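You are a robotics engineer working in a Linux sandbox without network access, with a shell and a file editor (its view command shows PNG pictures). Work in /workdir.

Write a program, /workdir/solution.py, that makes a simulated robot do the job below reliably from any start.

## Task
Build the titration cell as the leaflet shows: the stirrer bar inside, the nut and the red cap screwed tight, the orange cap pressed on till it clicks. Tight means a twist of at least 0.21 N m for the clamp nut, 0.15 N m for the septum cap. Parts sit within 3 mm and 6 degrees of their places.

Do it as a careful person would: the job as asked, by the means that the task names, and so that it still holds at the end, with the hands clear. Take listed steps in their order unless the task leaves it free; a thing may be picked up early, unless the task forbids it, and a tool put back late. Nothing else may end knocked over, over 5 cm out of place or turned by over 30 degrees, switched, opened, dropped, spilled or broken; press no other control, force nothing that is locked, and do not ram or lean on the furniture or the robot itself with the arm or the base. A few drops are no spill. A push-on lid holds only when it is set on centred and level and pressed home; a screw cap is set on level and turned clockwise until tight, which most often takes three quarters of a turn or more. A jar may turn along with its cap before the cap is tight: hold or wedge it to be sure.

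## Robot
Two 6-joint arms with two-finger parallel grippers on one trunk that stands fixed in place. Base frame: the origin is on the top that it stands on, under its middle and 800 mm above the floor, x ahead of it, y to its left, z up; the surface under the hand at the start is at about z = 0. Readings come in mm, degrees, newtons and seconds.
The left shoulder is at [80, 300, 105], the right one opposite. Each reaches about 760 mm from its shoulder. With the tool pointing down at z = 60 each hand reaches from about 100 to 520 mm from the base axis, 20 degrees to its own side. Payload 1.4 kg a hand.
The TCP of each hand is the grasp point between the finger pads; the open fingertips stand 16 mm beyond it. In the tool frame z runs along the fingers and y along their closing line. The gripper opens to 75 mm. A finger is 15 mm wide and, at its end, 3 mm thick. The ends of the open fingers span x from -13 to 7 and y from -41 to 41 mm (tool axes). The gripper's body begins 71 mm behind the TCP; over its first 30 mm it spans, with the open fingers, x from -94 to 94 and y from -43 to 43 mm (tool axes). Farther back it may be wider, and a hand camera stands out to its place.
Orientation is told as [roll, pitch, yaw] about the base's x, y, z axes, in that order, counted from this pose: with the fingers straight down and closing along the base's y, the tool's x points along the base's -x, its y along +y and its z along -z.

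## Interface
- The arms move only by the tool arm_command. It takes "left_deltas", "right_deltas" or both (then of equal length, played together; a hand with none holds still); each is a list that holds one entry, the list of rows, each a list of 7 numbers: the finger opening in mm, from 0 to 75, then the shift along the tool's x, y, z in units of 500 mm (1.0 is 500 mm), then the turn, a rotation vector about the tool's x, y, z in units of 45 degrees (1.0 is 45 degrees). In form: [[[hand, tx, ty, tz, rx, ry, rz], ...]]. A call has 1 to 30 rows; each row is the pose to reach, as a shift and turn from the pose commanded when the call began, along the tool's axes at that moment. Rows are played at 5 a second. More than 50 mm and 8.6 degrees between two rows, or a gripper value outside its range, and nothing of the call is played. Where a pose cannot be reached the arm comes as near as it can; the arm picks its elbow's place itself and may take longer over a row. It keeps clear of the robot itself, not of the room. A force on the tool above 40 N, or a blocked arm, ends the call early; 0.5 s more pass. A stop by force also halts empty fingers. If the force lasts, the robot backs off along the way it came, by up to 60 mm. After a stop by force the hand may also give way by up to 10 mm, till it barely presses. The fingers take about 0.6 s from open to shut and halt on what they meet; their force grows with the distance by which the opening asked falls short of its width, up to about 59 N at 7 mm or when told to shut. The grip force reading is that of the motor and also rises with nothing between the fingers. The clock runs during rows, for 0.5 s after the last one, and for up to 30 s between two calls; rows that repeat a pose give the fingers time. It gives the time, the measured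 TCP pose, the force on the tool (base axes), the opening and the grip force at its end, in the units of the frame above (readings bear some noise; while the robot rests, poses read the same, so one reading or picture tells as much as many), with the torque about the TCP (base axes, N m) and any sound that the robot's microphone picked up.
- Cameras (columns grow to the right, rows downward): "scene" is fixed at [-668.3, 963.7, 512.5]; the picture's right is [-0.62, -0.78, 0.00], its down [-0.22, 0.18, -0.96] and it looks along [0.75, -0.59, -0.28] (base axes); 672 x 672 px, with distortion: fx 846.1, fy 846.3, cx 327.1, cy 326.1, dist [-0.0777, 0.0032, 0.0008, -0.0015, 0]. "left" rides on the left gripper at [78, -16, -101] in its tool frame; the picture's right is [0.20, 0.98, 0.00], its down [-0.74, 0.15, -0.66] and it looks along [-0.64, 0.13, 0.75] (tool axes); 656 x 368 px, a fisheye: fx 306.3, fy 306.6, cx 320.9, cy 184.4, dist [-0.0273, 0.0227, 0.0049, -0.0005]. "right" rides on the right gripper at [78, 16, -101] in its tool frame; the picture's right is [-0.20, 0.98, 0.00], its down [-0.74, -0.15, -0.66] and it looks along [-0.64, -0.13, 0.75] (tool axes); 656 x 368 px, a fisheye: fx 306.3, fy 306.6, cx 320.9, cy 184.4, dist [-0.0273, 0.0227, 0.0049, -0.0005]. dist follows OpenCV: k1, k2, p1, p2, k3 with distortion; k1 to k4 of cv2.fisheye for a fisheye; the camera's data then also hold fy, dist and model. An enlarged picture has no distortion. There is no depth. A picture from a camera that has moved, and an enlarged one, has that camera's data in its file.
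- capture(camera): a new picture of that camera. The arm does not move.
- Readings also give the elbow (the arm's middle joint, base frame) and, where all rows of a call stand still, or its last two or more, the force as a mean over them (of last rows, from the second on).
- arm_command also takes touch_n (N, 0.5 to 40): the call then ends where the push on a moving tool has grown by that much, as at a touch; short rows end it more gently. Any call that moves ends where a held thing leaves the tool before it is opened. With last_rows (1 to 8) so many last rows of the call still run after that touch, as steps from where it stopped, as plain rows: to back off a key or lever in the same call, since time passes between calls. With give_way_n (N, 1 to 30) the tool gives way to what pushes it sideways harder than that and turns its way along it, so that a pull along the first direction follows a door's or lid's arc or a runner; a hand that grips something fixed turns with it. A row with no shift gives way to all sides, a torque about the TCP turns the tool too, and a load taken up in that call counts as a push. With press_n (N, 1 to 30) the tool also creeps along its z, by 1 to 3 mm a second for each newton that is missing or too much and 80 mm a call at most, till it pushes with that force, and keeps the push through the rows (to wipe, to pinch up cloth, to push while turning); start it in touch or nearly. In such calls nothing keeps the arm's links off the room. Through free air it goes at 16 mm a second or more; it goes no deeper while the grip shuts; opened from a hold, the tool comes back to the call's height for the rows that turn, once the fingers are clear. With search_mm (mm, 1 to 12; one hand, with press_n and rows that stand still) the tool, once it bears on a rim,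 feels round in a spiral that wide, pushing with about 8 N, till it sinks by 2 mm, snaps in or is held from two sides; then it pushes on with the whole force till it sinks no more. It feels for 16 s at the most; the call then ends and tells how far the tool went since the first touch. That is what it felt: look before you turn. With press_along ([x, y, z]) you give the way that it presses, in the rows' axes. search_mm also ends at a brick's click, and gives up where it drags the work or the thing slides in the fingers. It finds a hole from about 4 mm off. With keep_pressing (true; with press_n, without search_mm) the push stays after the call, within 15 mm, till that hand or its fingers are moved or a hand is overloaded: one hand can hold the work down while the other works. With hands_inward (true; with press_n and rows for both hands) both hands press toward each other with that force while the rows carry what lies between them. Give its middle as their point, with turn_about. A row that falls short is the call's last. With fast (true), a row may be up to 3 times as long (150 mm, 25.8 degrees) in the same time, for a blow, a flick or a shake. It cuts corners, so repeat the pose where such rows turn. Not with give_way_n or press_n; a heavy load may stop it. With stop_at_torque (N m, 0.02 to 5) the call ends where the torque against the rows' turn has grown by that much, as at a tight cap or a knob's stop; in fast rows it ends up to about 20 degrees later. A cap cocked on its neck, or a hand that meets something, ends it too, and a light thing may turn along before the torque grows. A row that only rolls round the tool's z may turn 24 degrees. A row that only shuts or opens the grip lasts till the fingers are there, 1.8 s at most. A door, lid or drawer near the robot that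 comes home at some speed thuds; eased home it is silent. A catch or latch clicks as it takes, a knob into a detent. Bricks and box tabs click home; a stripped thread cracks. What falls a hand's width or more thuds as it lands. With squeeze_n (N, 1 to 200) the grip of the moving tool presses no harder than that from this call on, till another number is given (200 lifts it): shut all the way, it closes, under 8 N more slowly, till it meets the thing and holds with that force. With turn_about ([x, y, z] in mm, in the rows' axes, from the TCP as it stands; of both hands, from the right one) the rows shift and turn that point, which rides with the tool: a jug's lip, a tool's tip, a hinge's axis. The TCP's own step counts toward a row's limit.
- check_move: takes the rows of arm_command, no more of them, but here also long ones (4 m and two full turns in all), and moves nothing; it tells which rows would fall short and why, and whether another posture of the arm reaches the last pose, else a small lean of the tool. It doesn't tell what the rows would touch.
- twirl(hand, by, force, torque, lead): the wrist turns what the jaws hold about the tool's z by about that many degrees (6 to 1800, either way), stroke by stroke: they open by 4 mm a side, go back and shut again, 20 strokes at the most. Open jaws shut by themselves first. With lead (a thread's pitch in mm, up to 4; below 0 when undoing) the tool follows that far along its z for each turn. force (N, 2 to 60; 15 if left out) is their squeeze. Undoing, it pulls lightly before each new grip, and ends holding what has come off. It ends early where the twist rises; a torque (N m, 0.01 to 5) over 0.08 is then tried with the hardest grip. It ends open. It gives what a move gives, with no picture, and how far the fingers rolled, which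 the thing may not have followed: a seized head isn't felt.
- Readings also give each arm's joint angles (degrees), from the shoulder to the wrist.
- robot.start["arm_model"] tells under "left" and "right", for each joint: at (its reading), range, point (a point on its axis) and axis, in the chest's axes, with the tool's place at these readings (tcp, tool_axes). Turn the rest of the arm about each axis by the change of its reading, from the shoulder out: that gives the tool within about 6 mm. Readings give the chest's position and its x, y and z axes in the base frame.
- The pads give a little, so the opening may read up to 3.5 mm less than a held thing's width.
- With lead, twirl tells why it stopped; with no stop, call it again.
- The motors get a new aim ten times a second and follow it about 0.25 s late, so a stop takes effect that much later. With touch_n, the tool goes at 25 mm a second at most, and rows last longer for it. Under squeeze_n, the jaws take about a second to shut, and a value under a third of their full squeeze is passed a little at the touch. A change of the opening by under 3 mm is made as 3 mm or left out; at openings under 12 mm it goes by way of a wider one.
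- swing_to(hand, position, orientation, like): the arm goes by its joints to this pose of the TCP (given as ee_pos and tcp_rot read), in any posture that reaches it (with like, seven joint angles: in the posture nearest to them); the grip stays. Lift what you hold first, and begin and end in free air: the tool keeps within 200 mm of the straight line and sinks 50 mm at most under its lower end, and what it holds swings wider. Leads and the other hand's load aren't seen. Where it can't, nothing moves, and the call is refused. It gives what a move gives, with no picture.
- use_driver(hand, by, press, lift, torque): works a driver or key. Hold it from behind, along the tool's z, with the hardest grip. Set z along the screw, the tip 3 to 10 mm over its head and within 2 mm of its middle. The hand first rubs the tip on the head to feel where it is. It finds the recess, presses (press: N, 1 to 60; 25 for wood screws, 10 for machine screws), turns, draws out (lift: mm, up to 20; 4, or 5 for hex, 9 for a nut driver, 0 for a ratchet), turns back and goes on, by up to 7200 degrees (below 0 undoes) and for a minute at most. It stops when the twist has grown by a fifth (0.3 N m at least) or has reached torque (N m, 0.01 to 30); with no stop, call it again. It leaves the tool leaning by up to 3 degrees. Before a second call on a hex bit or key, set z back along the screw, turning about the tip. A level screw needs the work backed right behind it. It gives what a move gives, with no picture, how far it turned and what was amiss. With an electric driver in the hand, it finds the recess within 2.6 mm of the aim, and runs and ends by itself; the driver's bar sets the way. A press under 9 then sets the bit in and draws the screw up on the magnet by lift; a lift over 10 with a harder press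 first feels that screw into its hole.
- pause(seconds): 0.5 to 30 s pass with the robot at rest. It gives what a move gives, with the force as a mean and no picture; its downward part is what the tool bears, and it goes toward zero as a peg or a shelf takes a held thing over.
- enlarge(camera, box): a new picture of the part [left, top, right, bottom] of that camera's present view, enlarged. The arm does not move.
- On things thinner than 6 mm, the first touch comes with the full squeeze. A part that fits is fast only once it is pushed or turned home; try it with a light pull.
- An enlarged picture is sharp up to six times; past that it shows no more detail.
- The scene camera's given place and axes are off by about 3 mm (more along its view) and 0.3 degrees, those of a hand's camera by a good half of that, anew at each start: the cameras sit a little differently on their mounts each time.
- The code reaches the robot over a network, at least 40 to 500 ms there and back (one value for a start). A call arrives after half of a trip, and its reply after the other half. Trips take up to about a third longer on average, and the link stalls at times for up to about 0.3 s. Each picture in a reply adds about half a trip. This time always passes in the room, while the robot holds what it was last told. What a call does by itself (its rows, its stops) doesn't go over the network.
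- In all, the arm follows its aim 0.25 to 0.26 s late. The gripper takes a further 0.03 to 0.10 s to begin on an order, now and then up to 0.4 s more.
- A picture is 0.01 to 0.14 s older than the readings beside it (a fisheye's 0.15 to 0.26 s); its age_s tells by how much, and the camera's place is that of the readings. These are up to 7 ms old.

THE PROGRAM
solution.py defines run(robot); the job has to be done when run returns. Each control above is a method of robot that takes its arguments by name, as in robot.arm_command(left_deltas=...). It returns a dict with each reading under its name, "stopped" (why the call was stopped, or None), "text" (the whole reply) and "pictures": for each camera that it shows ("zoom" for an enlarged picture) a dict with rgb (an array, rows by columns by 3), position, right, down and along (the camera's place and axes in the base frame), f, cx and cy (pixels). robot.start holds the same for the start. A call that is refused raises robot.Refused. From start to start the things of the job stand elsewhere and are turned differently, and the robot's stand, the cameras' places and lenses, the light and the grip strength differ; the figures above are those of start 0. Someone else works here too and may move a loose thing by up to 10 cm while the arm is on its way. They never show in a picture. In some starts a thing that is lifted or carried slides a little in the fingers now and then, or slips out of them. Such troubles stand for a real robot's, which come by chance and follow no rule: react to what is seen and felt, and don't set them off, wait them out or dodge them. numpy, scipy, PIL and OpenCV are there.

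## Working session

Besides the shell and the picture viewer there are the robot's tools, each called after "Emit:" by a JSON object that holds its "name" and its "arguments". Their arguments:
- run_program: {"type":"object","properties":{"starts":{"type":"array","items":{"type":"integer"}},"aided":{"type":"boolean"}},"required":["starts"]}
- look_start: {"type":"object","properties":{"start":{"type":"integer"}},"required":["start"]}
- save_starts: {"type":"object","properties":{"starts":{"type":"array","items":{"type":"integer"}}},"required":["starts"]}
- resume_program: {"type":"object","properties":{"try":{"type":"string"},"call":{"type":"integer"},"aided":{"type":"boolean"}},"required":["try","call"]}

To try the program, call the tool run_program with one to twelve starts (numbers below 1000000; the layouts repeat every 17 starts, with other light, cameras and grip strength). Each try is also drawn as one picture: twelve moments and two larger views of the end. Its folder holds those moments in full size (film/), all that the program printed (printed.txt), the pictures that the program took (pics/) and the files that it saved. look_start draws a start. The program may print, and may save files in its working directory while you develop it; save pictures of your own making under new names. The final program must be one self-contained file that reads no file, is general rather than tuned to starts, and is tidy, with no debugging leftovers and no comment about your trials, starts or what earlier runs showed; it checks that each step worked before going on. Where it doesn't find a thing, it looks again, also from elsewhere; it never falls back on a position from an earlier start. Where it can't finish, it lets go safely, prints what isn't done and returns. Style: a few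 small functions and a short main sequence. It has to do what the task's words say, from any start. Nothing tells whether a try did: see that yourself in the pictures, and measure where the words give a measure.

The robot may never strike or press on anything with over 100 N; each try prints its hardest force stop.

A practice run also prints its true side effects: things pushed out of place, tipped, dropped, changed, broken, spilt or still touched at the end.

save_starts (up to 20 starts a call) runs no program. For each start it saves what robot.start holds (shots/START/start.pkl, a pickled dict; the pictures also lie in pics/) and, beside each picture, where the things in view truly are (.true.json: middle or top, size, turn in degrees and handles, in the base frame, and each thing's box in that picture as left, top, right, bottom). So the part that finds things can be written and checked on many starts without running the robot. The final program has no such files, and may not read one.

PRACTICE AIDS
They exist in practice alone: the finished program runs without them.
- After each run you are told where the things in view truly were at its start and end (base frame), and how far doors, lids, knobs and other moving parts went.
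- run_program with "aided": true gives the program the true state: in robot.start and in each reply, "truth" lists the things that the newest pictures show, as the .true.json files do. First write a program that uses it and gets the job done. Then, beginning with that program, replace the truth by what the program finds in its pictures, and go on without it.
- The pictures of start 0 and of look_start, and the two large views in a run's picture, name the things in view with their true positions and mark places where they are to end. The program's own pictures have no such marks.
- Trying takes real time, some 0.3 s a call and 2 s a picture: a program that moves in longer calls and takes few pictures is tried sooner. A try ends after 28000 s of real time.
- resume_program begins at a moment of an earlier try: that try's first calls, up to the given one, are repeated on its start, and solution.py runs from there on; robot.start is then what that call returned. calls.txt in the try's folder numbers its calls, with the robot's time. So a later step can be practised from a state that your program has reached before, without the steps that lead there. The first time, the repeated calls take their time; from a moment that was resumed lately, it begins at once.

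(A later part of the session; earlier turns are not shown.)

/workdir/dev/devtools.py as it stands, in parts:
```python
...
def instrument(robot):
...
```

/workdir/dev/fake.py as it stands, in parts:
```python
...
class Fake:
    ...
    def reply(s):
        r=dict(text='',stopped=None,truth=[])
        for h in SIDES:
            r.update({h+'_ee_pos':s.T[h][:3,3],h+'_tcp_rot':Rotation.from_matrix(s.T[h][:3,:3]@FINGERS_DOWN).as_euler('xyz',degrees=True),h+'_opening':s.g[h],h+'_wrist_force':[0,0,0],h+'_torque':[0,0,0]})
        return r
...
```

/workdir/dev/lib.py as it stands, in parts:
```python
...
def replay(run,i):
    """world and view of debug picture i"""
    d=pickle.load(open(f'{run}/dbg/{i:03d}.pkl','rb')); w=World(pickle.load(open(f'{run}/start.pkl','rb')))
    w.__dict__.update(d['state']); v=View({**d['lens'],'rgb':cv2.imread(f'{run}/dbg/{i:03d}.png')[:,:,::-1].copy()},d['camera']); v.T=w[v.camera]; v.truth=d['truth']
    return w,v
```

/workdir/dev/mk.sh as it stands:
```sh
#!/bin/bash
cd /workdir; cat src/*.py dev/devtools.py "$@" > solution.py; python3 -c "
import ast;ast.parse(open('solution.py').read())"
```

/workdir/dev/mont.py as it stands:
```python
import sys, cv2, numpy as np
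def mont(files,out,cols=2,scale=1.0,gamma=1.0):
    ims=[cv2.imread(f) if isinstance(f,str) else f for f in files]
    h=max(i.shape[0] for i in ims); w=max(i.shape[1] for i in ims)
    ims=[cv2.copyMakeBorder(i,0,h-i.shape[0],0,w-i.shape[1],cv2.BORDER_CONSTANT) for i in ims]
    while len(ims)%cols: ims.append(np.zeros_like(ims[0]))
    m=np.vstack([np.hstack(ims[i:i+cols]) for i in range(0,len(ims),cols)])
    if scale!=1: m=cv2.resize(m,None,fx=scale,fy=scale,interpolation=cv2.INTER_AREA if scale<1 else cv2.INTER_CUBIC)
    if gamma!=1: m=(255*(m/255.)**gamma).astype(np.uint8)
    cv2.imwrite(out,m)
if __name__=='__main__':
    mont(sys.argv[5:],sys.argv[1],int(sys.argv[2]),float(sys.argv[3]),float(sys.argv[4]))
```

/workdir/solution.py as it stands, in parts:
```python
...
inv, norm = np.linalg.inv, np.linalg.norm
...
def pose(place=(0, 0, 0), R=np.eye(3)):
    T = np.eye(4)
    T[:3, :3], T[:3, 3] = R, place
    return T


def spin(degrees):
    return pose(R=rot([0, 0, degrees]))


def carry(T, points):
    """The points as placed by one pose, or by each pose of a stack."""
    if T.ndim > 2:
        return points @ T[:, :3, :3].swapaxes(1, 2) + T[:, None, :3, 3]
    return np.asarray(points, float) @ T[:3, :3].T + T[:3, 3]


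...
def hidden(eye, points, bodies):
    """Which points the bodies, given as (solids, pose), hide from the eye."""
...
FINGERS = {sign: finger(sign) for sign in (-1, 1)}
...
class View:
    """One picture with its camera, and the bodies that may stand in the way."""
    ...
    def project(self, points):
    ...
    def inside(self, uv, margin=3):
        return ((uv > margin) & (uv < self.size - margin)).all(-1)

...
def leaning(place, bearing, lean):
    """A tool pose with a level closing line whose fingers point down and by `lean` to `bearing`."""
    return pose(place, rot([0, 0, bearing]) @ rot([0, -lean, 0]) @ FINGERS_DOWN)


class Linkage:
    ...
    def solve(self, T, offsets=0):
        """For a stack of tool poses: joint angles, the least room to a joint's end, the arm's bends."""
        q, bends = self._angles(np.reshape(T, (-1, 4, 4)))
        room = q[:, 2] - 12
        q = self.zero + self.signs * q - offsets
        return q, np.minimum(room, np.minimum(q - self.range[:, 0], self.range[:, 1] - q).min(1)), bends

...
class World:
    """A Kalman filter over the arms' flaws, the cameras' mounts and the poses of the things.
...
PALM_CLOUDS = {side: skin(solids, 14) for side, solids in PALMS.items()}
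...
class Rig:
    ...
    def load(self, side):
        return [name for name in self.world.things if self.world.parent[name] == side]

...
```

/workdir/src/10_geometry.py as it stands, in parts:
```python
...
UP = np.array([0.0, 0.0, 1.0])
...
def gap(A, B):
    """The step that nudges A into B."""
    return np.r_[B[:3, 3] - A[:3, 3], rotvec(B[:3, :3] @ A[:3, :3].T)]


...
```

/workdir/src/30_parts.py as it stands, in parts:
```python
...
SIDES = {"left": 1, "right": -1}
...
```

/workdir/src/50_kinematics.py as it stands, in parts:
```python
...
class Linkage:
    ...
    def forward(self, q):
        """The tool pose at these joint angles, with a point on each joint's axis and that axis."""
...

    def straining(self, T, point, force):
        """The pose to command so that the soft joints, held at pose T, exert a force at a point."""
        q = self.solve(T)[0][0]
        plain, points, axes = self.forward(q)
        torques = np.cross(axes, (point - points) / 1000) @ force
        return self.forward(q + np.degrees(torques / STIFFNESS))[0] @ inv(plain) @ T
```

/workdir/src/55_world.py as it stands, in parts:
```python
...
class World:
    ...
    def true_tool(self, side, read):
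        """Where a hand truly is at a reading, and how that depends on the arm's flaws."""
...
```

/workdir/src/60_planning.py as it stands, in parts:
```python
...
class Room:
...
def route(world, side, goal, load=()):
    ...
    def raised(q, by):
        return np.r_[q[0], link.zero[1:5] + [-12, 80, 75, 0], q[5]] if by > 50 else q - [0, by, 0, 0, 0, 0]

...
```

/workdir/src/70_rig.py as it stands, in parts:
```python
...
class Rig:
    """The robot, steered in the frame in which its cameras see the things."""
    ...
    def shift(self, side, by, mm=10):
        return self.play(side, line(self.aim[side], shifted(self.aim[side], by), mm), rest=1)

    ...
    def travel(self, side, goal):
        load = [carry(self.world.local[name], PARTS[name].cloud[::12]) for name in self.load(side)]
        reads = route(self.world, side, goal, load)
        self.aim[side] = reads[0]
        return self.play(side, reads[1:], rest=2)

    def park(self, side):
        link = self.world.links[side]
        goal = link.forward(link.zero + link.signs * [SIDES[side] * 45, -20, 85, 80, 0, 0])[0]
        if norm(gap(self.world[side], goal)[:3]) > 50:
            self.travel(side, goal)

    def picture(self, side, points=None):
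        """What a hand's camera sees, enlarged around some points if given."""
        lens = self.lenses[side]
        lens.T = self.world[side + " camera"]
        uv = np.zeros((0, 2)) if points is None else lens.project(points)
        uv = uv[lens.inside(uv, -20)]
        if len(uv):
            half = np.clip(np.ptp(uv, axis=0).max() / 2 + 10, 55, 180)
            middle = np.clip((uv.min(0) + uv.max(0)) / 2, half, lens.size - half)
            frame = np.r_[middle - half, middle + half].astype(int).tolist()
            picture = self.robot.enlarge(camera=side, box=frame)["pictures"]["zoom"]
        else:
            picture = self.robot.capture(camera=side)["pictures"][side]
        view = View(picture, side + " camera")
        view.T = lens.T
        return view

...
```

```bash
cd /workdir && sed -n 108,114p runs/012_start6/calls.txt | cut -c1-200; grep -v "^  p.* \(stand\|lid\)" runs/012_start6/log.txt | cut -c1-150 | awk '/== septum/{f=1} f' | grep -v "^  turn" | head -48;  awk '/== red/{f=1} f' runs/012_start6/log.txt | grep "^  turn" | awk 'NR%6==0' | cut -c1-150; python3 dev/mont.py /tmp/m.png 2 0.6 0.7 runs/012_start6/dbg/{019.jpg,020.png}
```

```text
108 196.4 s arm_command
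109 203.6 s arm_command
110 204.6 s arm_command
111 205.8 s arm_command
112 206.9 s arm_command
113 208.1 s arm_command
114 209.3 s arm_command
== septum
  p41 r septum 0.67 [-3.7 -2.4  2.3 -0.7  0.8  0.1] chi 12 est-true [0. 0. 0.] 0
  p42 r septum 0.65 [ 0.5 -0.4 -0.2 -0.2  0.   0. ] chi 2 est-true [-0.3 -0.3  0.1] 0
  p43 r septum 0.59 [ 0.   0.2  0.2 -0.3 -0.  -0. ] chi 0 est-true [-0.3 -0.3  0. ] 0
  p44 r septum 0.50 [-0.3 -1.6 -0.5 -0.8 -0.1  0. ] chi 2 est-true [-0.1 -0.5 -0.4] 2
right None held [ 5.2 -0.  25. ] [-0.4 -0.  -0.9] 13.3
  p45 r septum 0.56 [ 1.9  0.9 -1.2  0.5 -1.2  0. ] chi 3 est-true [ 4.   1.4 -1.9] 1
  p46 l septum 0.39 [ 1.   1.6 -0.6  0.1 -0.3 -0. ] chi 4 est-true [ 4.4  1.7 -2.2] 1
  p47 r septum 0.58 [ 0.7  0.2 -0.5 -0.  -0.4 -0. ] chi 1 est-true [ 5.9  2.6 -2.7] 2
  p48 l septum 0.23 [-0.5  1.2  0.4 -0.1 -0.1  0. ] chi 1 est-true [ 5.9  2.6 -2.7] 2
  p49 r septum 0.62 [ 0.7  0.4 -0.5  0.  -0.3 -0. ] chi 1 est-true [ 4.6  2.1 -2.1] 2
  p50 l septum 0.35 [-0.2  1.   0.2 -0.   0.   0. ] chi 0 est-true [ 4.7  2.1 -2.1] 2
  over c327 off seat [ 0.   0.2 10.6] tilt 0.2 lag [ 0.1 -0.1 -0.9 -0.1  0.2 -0.1] F [2.1, 0.8, 1.3] [0.02, 0.01, 0.0] g 13.3
  down c329 off seat [-0.7  0.6  3.5] tilt 1.1 lag [ 1.  -0.4 -7.3 -0.7  0.8 -0.1] F [0.5, 0.6, 3.2] [0.0, 0.08, 0.03] g 13.3
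  eased c330 off seat [-0.4  0.3  3.5] tilt 1.1 lag [ 0.7 -0.1 -3.7 -0.7  0.8 -0.1] F [-0.6, -0.9, 0.0] [0.02, 0.03, 0.0] g 13.3
  pressed c332 off seat [-0.7  0.7  3.8] tilt 1.0 lag [ 1.  -0.5 -4.  -0.5  0.8 -0.2] F [-1.5, -1.0, -2.3] [0.05, -0.04, 0.0] g 13.3
  pressed c334 off seat [-0.9  1.1  3.7] tilt 0.9 lag [ 1.2 -1.  -3.9 -0.5  0.8  0. ] F [1.7, 2.6, 2.0] [-0.04, 0.02, 0.03] g 13.3
  pressed c336 off seat [-0.6  0.3  3.5] tilt 0.9 lag [ 0.9 -0.2 -3.7 -0.5  0.8  0.1] F [-0.7, -1.1, 0.0] [0.02, 0.0, -0.01] g 13.1
  p51 l septum 0.28 [ 0.3 -1.3 -3.3 -0.9  0.3 -0. ] chi 7 est-true [ 0.5  0.4 -1.2] 38
  p52 r septum 0.51 [-0.9 -0.3 -1.4  0.8  0.7  0. ] chi 3 est-true [ 0.5  0.3 -1. ] 38
  end c340 off seat [-1.7 -0.2  2.5] tilt 1.3 lag [ 2.5  1.1 -3.1 -0.5  0.8  0. ] F [-0.8, -2.5, -1.8] [0.05, -0.03, -0.01] g 27.0
== red cap
  p53 l red cap 0.66 [ 1.5  1.7 -2.6 -0.3 -0.3  0.1] chi 10 est-true [ 0.   0.  -0.5] 0
  p54 l red cap 0.73 [ 1.  -0.6 -0.7 -0.1 -0.1 -0. ] chi 1 est-true [ 0.1  0.5 -0.6] 0
  p55 l red cap 0.72 [ 0.7 -0.9 -0.7 -0.1 -0.2 -0. ] chi 5 est-true [ 0.1  0.5 -0.6] 0
  p56 l red cap 0.65 [ 1.7 -0.2 -0.8  0.6  0.9 -0. ] chi 5 est-true [ 0.7 -0.2  0.2] 1
left None held [ 5.8  0.3 22.8] [-0.5 -0.  -0.9] 23.6
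  p57 l red cap 0.74 [ 0.9 -0.7 -0.6  0.2  0.5  0. ] chi 2 est-true [2.3 1.  0.1] 0
  p58 r red cap 0.78 [ 0.8  0.7 -0.3 -0.2 -0.3 -0. ] chi 1 est-true [ 2.7  0.7 -0.1] 0
  p59 l red cap 0.73 [ 0.7 -0.6 -0.5  0.1  0.1 -0. ] chi 1 est-true [3.  0.8 0.4] 1
  p60 r red cap 0.75 [ 1.1  0.9 -0.4 -0.2 -0.1 -0. ] chi 3 est-true [3.  0.8 0.4] 1
  p61 l red cap 0.73 [ 0.7 -0.7 -0.5  0.1  0.1 -0. ] chi 1 est-true [2.2 0.5 0.2] 1
  p62 r red cap 0.74 [ 1.6  1.2 -0.7 -0.1 -0.1 -0. ] chi 5 est-true [2.2 0.5 0.1] 1
  over c392 off seat [ 0.8 -0.2 24.6] tilt 0.4 lag [-0.7  0.1 -2.7  0.3  0.3 -0.1] F [-0.2, 0.9, -0.3] [0.01, 0.0, -0.01] g 23.6
  down c394 off seat [ 1.   0.2 19.6] tilt 1.4 lag [ -0.7  -0.4 -11.5   1.    0.9  -0.2] F [0.2, -0.8, 4.5] [0.04, 0.03, 0.02] g 23.6
  eased c395 off seat [ 1.3  0.3 19.8] tilt 1.1 lag [-1.1 -0.5 -5.9  0.8  0.8 -0.2] F [-0.6, 1.7, -0.9] [-0.01, 0.0, -0.02] g 23.6
range 45 55
  p63 l red cap 0.68 [ 1.3  0.6 -1.7 -0.3  1.   0. ] chi 11 est-true [2.4 0.6 0.9] 1
range 100 0
   ! 417 ['left hand out of reach, approached as far as the arm can: row 17 (row 17: the arm would meet the other arm; short by 1.0 mm and 5.0 degrees
   ! 418 ['left hand out of reach, approached as far as the arm can: row 2 (row 2: the arm would meet the other arm; short by 1.0 mm and 4.0 degrees)'
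  p64 l red cap 0.28 [ 0.8 -0.  -1.1 -0.1 -0.2 -0. ] chi 2 est-true [-0.1  1.2  8.4] 0
   ! 421 ['left hand out of reach, approached as far as the arm can: row 1 (row 1: the arm would meet the other arm; short by 4.0 mm and 0.0 degrees)'
range 100 0
  p65 l red cap 0.32 [-0.8 -1.  -2.1  0.1 -0.1 -0. ] chi 5 est-true [2.6 2.2 9.4] 0
   ! 441 ['left hand out of reach, approached as far as the arm can: row 1 (row 1: the arm would meet the other arm; short by 4.0 mm and 0.0 degrees)'
range 100 0
  p66 l red cap 0.29 [ 0.3  0.  -1.6 -0.1 -0.2  0. ] chi 4 est-true [1.6 1.1 8.9] 0
  turn -59 c407 off seat [ 2.7 -1.1  9. ] tilt 1.0 lag [-0.1  1.1  4.4 -1.1  0.  -0.4] F [0.0, -0.3, -0.3] [-0.03, -0.03, 0.02] g 23.5
  turn -119 c413 off seat [ 0.5 -1.2 15.1] tilt 1.4 lag [ 0.8 -0.5 -1.5 -0.6  0.2 -0.8] F [0.1, 0.4, 0.2] [0.01, 0.0, 0.0] g 23.5
  turn -178 c425 off seat [ 0.7  1.1 14.7] tilt 1.6 lag [ 0.1 -1.2 -0.3 -0.3  0.2 -1. ] F [1.2, -0.8, 3.0] [-0.06, 0.09, 0.07] g 23.0
  turn -238 c431 off seat [ 1.5  1.  15.4] tilt 1.3 lag [ 0.8 -2.5 -0.9 -0.4  0.4 -0.8] F [-3.1, 1.6, 0.0] [-0.01, 0.03, 0.03] g 23.0
  turn -298 c447 off seat [ 0.8  0.  13.6] tilt 0.6 lag [ 0.2 -1.1 -0.2 -0.3  0.1 -1. ] F [-1.2, 2.2, -0.1] [-0.03, 0.06, 0.02] g 23.0
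  turn -357 c463 off seat [ 1.6  0.2 14.5] tilt 0.7 lag [-0.2 -0.4 -1.  -0.6 -0.  -0.9] F [1.3, -0.3, 1.9] [-0.04, 0.07, 0.01] g 23.0
  turn -418 c469 off seat [ 0.7 -0.1 14.7] tilt 1.4 lag [ 1.1 -1.7 -1.  -0.7  0.1 -0.8] F [-1.5, 1.6, -0.1] [-0.05, 0.05, 0.09] g 23.0
  turn -478 c485 off seat [-1.3 -5.3 13.5] tilt 1.6 lag [ 1.3  5.   1.2  0.4  0.1 -0.3] F [-0.7, -2.0, 3.8] [0.01, 0.0, 0.01] g 0.0
  turn -537 c497 off seat [-0.5  3.9 12.1] tilt 1.7 lag [-1.  -1.4 -4.3 -0.4  0.8 -0.6] F [0.6, -1.3, 2.9] [0.07, -0.02, 0.04] g 0.0
  turn -598 c503 off seat [-3.1  3.   9.3] tilt 0.3 lag [ 2.6  1.1 -1.5 -0.1 -0.2 -0.4] F [-2.4, 3.0, -1.0] [0.01, 0.0, 0.01] g 0.0
  turn -657 c515 off seat [-0.2 -0.2  5.4] tilt 1.2 lag [-1.   1.4 -0.4  0.1  0.5 -1.1] F [1.9, 1.1, 4.1] [0.04, 0.09, 0.05] g 23.5
  turn -717 c527 off seat [-4.2 -2.3 -2. ] tilt 0.2 lag [ 0.7  0.7  3.4 -1.2 -0.3 -0.5] F [1.4, -1.1, 0.2] [0.05, -0.02, 0.04] g 0.0
  turn -776 c533 off seat [-5.9  2.6  3.2] tilt 0.9 lag [ 1.5  0.3 -2.2 -0.5  0.2 -0.7] F [-1.2, 1.8, -1.4] [0.0, -0.01, 0.02] g 0.0
  turn -836 c545 off seat [-2.   5.1 -2.8] tilt 1.3 lag [ 1.   2.9  5.8 -1.  -0.3 -0.4] F [1.0, -2.7, 0.6] [0.03, 0.01, 0.03] g 0.0
  turn -895 c557 off seat [ 1.2  7.9 -4.8] tilt 1.4 lag [ 1.4 -0.3  7.8 -1.3 -0.5 -0.3] F [0.9, -1.9, 0.4] [0.02, 0.02, 0.06] g 0.0
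  turn -955 c563 off seat [8.2 3.  2.8] tilt 2.0 lag [ 0.6 -2.2 -0.1 -0.6  0.1 -0.4] F [-2.3, 0.7, -1.5] [-0.02, -0.04, 0.06] g 0.0
  turn -1015 c575 off seat [ 5.6 -4.5 -4.4] tilt 1.7 lag [-0.  -1.1  4.4 -0.8 -0.2 -0.3] F [-1.4, 0.5, -1.2] [0.0, -0.03, 0.01] g 0.0
```

View /tmp/m.png

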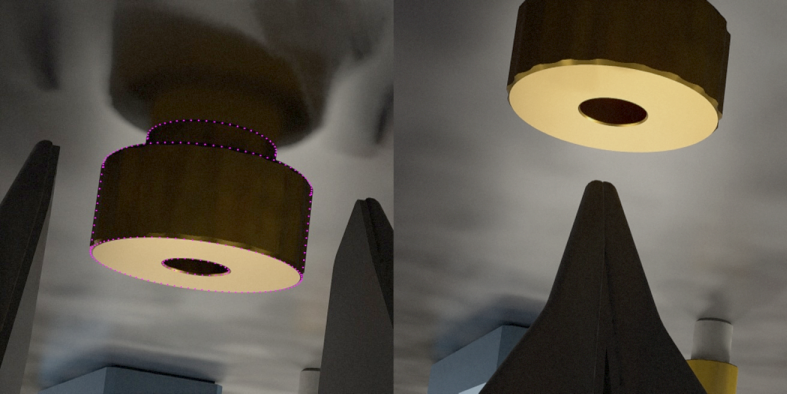

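```bash
cd /workdir && python3 dev/mont.py /tmp/m.png 3 0.75 0.8 runs/012_start6/dbg/{043.jpg,044.jpg,049.jpg,050.jpg,052.jpg,061.jpg}
```

```text
(no output)
```

View /tmp/m.png

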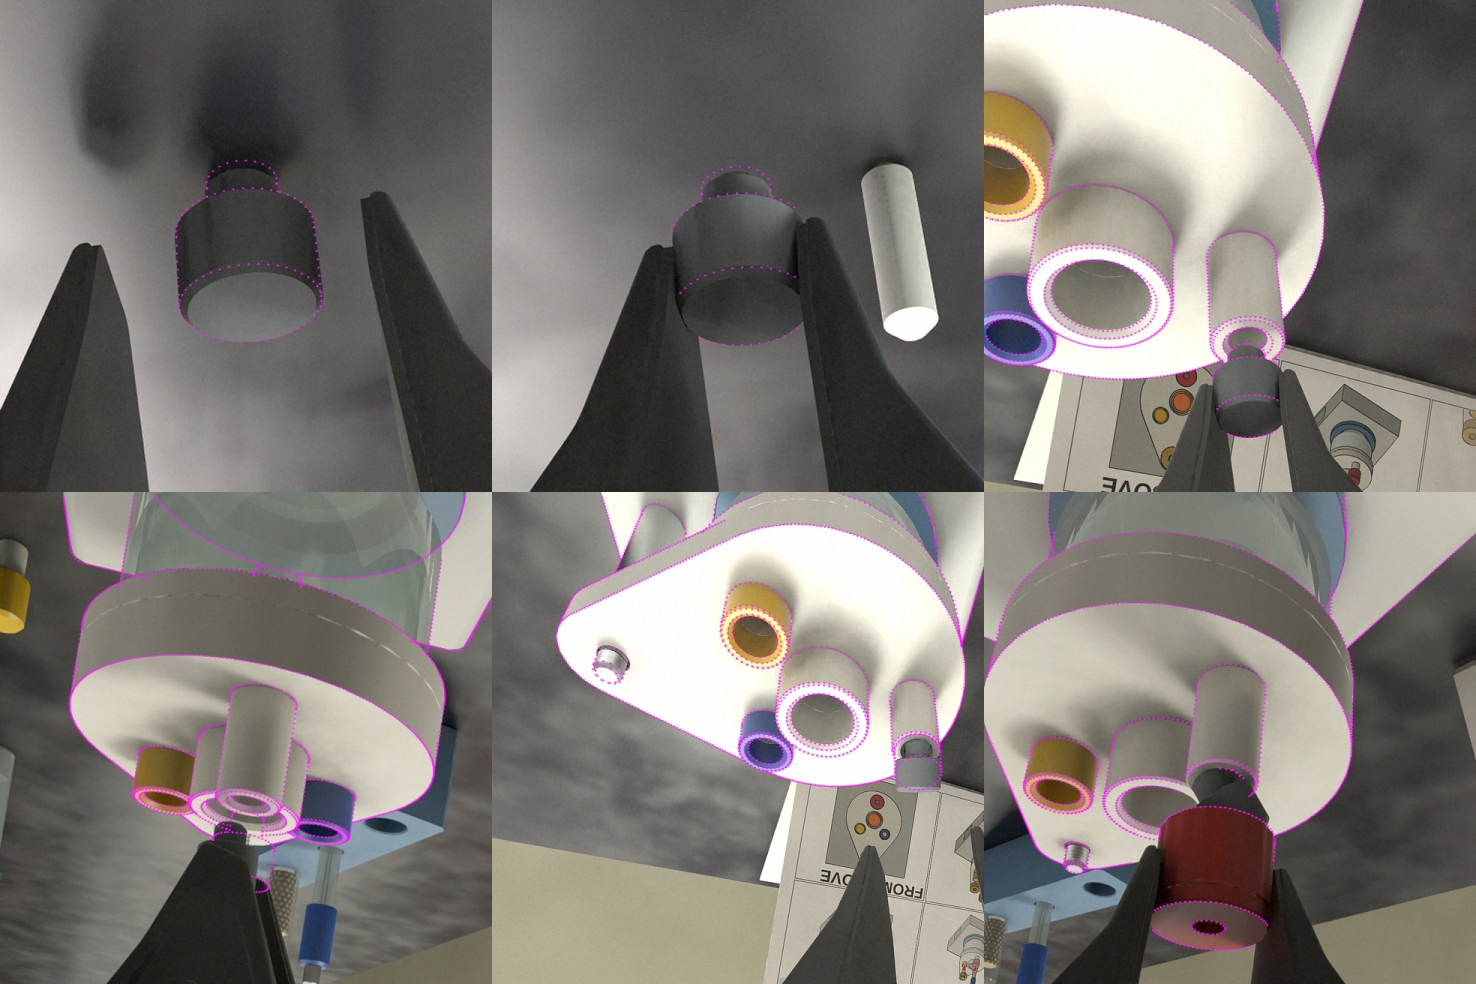

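```bash
cd /workdir
cat > dev/t19.py <<'E'
exec(open('/workdir/dev/lib.py').read())
st=pickle.load(open('shots/6/start.pkl','rb')); w=World(st); K=w.links['left']; v=View(st['pictures']['left'])
G=np.array([(x,y,12) for x in range(-20,601,20) for y in range(-40,601,20)],float)
r=norm(G[:,:2]-(60,300),axis=1); G=G[(r>80)&((G[:,0]>90)|(G[:,1]<190))&(norm(G[:,:2],axis=1)>60)&(norm(G[:,:2],axis=1)<680)]
C=[]
for th in range(-80,71,10):
  for rr in(180,230,280,330):
    for z in(200,240):
      for lean in(10,16,22,28):
        for roll in(-110,-90,-60,-30,0,30,60,90,110):
            T=pose([60,300,0])@spin(th)@leaning([rr,0,z],0,lean)@pose([-44,0,0])@spin(roll)@pose([44,0,0])
            q,room,_=K.solve(T)
            P=carry(T,PALM_CLOUDS['left'])
            if room[0]<6 or P[:,0].max()>400 or T[2,3]<190 or norm(P[:,:2]-(-40,0),axis=1).min()<110 or norm(P[:,:2]-(40,300),axis=1).min()<110: continue
            v.T=T@w.local['left camera']; d=G-v.eye; dist=norm(d,axis=1)
            ok=v.inside(v.project(G),25)&(-d[:,2]/dist>0.6)&((d@v.T[:3,2])/dist>0.62)
            ok&=~hidden(v.eye,G,[(FINGERS[s],T@pose([0,s*5,0])) for s in FINGERS])
            C.append(((th,rr,z,lean,roll),ok,q[0]))
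print(len(C),len(G)); A=np.array([c[1] for c in C]); cnt=np.zeros(len(G))
for k in range(8):
    i=(A*(0.2**cnt)).sum(1).argmax(); cnt+=A[i]; print(C[i][0],((C[i][2]-K.zero)*K.signs).round(),A[i].mean().round(2),(cnt>0).mean().round(3),(cnt>1).mean().round(3))
print(G[cnt==0][:,:2].tolist())
E
python3 dev/t19.py
```

```text
1676 801
(-40, 230, 240, 28, -90) [-40. -19.  81.  90.  -0.  90.] 0.57 0.566 0.0
(10, 180, 240, 28, 110) [  10.  -29.   86.   95.   -0. -110.] 0.54 0.78 0.322
(10, 230, 240, 28, -60) [ 10. -19.  81.  90.  -0.  60.] 0.35 0.92 0.446
(-20, 230, 240, 28, 90) [-20. -19.  81.  90.  -0. -90.] 0.47 0.988 0.667
(-10, 230, 240, 28, -60) [-10. -19.  81.  90.  -0.  60.] 0.45 0.99 0.841
(-60, 280, 240, 28, -110) [-60.  -9.  74.  87.  -0. 110.] 0.46 1.0 0.934
(0, 230, 240, 28, -60) [  0. -19.  81.  90.  -0.  60.] 0.41 1.0 0.973
(-50, 180, 240, 28, -110) [-50. -29.  86.  95.  -0. 110.] 0.56 1.0 0.989
[]
```

```bash
cd /workdir && python3 - <<'E'
s=open('src/50_kinematics.py').read()
s=s.replace('''    def straining(''','''    def raised(self, turret, roll):
        """The joint angles that hold the hand high and near, turned outward and rolled as given."""
        sign = np.sign(self.base[1])
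        return self.zero + self.signs * [sign * turret, -20, 82, 89, 0, sign * roll]

    def straining(''')
open('src/50_kinematics.py','w').write(s)
s=open('src/60_planning.py').read()
s=s.replace("np.r_[q[0], link.zero[1:5] + [-12, 80, 75, 0], q[5]]","np.r_[q[0], link.raised(0, 0)[1:5], q[5]]")
open('src/60_planning.py','w').write(s)
s=open('src/70_rig.py').read()
a=s.index('    def park'); b=s.index('    def picture')
s=s[:a]+'''    def park(self, side, turret=45, roll=0):
        link = self.world.links[side]
        read = link.forward(link.raised(turret, roll))[0]
        if norm(gap(self.world.read[side], read)) > 15:
            self.travel(side, self.world.true_tool(side, read)[0])

'''+s[b:]
open('src/70_rig.py','w').write(s)
E
cat > dev/main8.py <<'E'
SURVEY=[(10,60),(-40,90),(-60,110),(-20,-90),(10,-110),(45,0)]
def run(robot):
    rig=Rig(instrument(robot)); w=rig.world
    for side in SIDES: rig.shift(side,UP*15); rig.park(side)
    for side in SIDES:
        rig.grip[side]=10
        for p in SURVEY: rig.park(side,*p); rig.picture(side)
E
dev/mk.sh dev/main8.py
```

```text
(no output)
```

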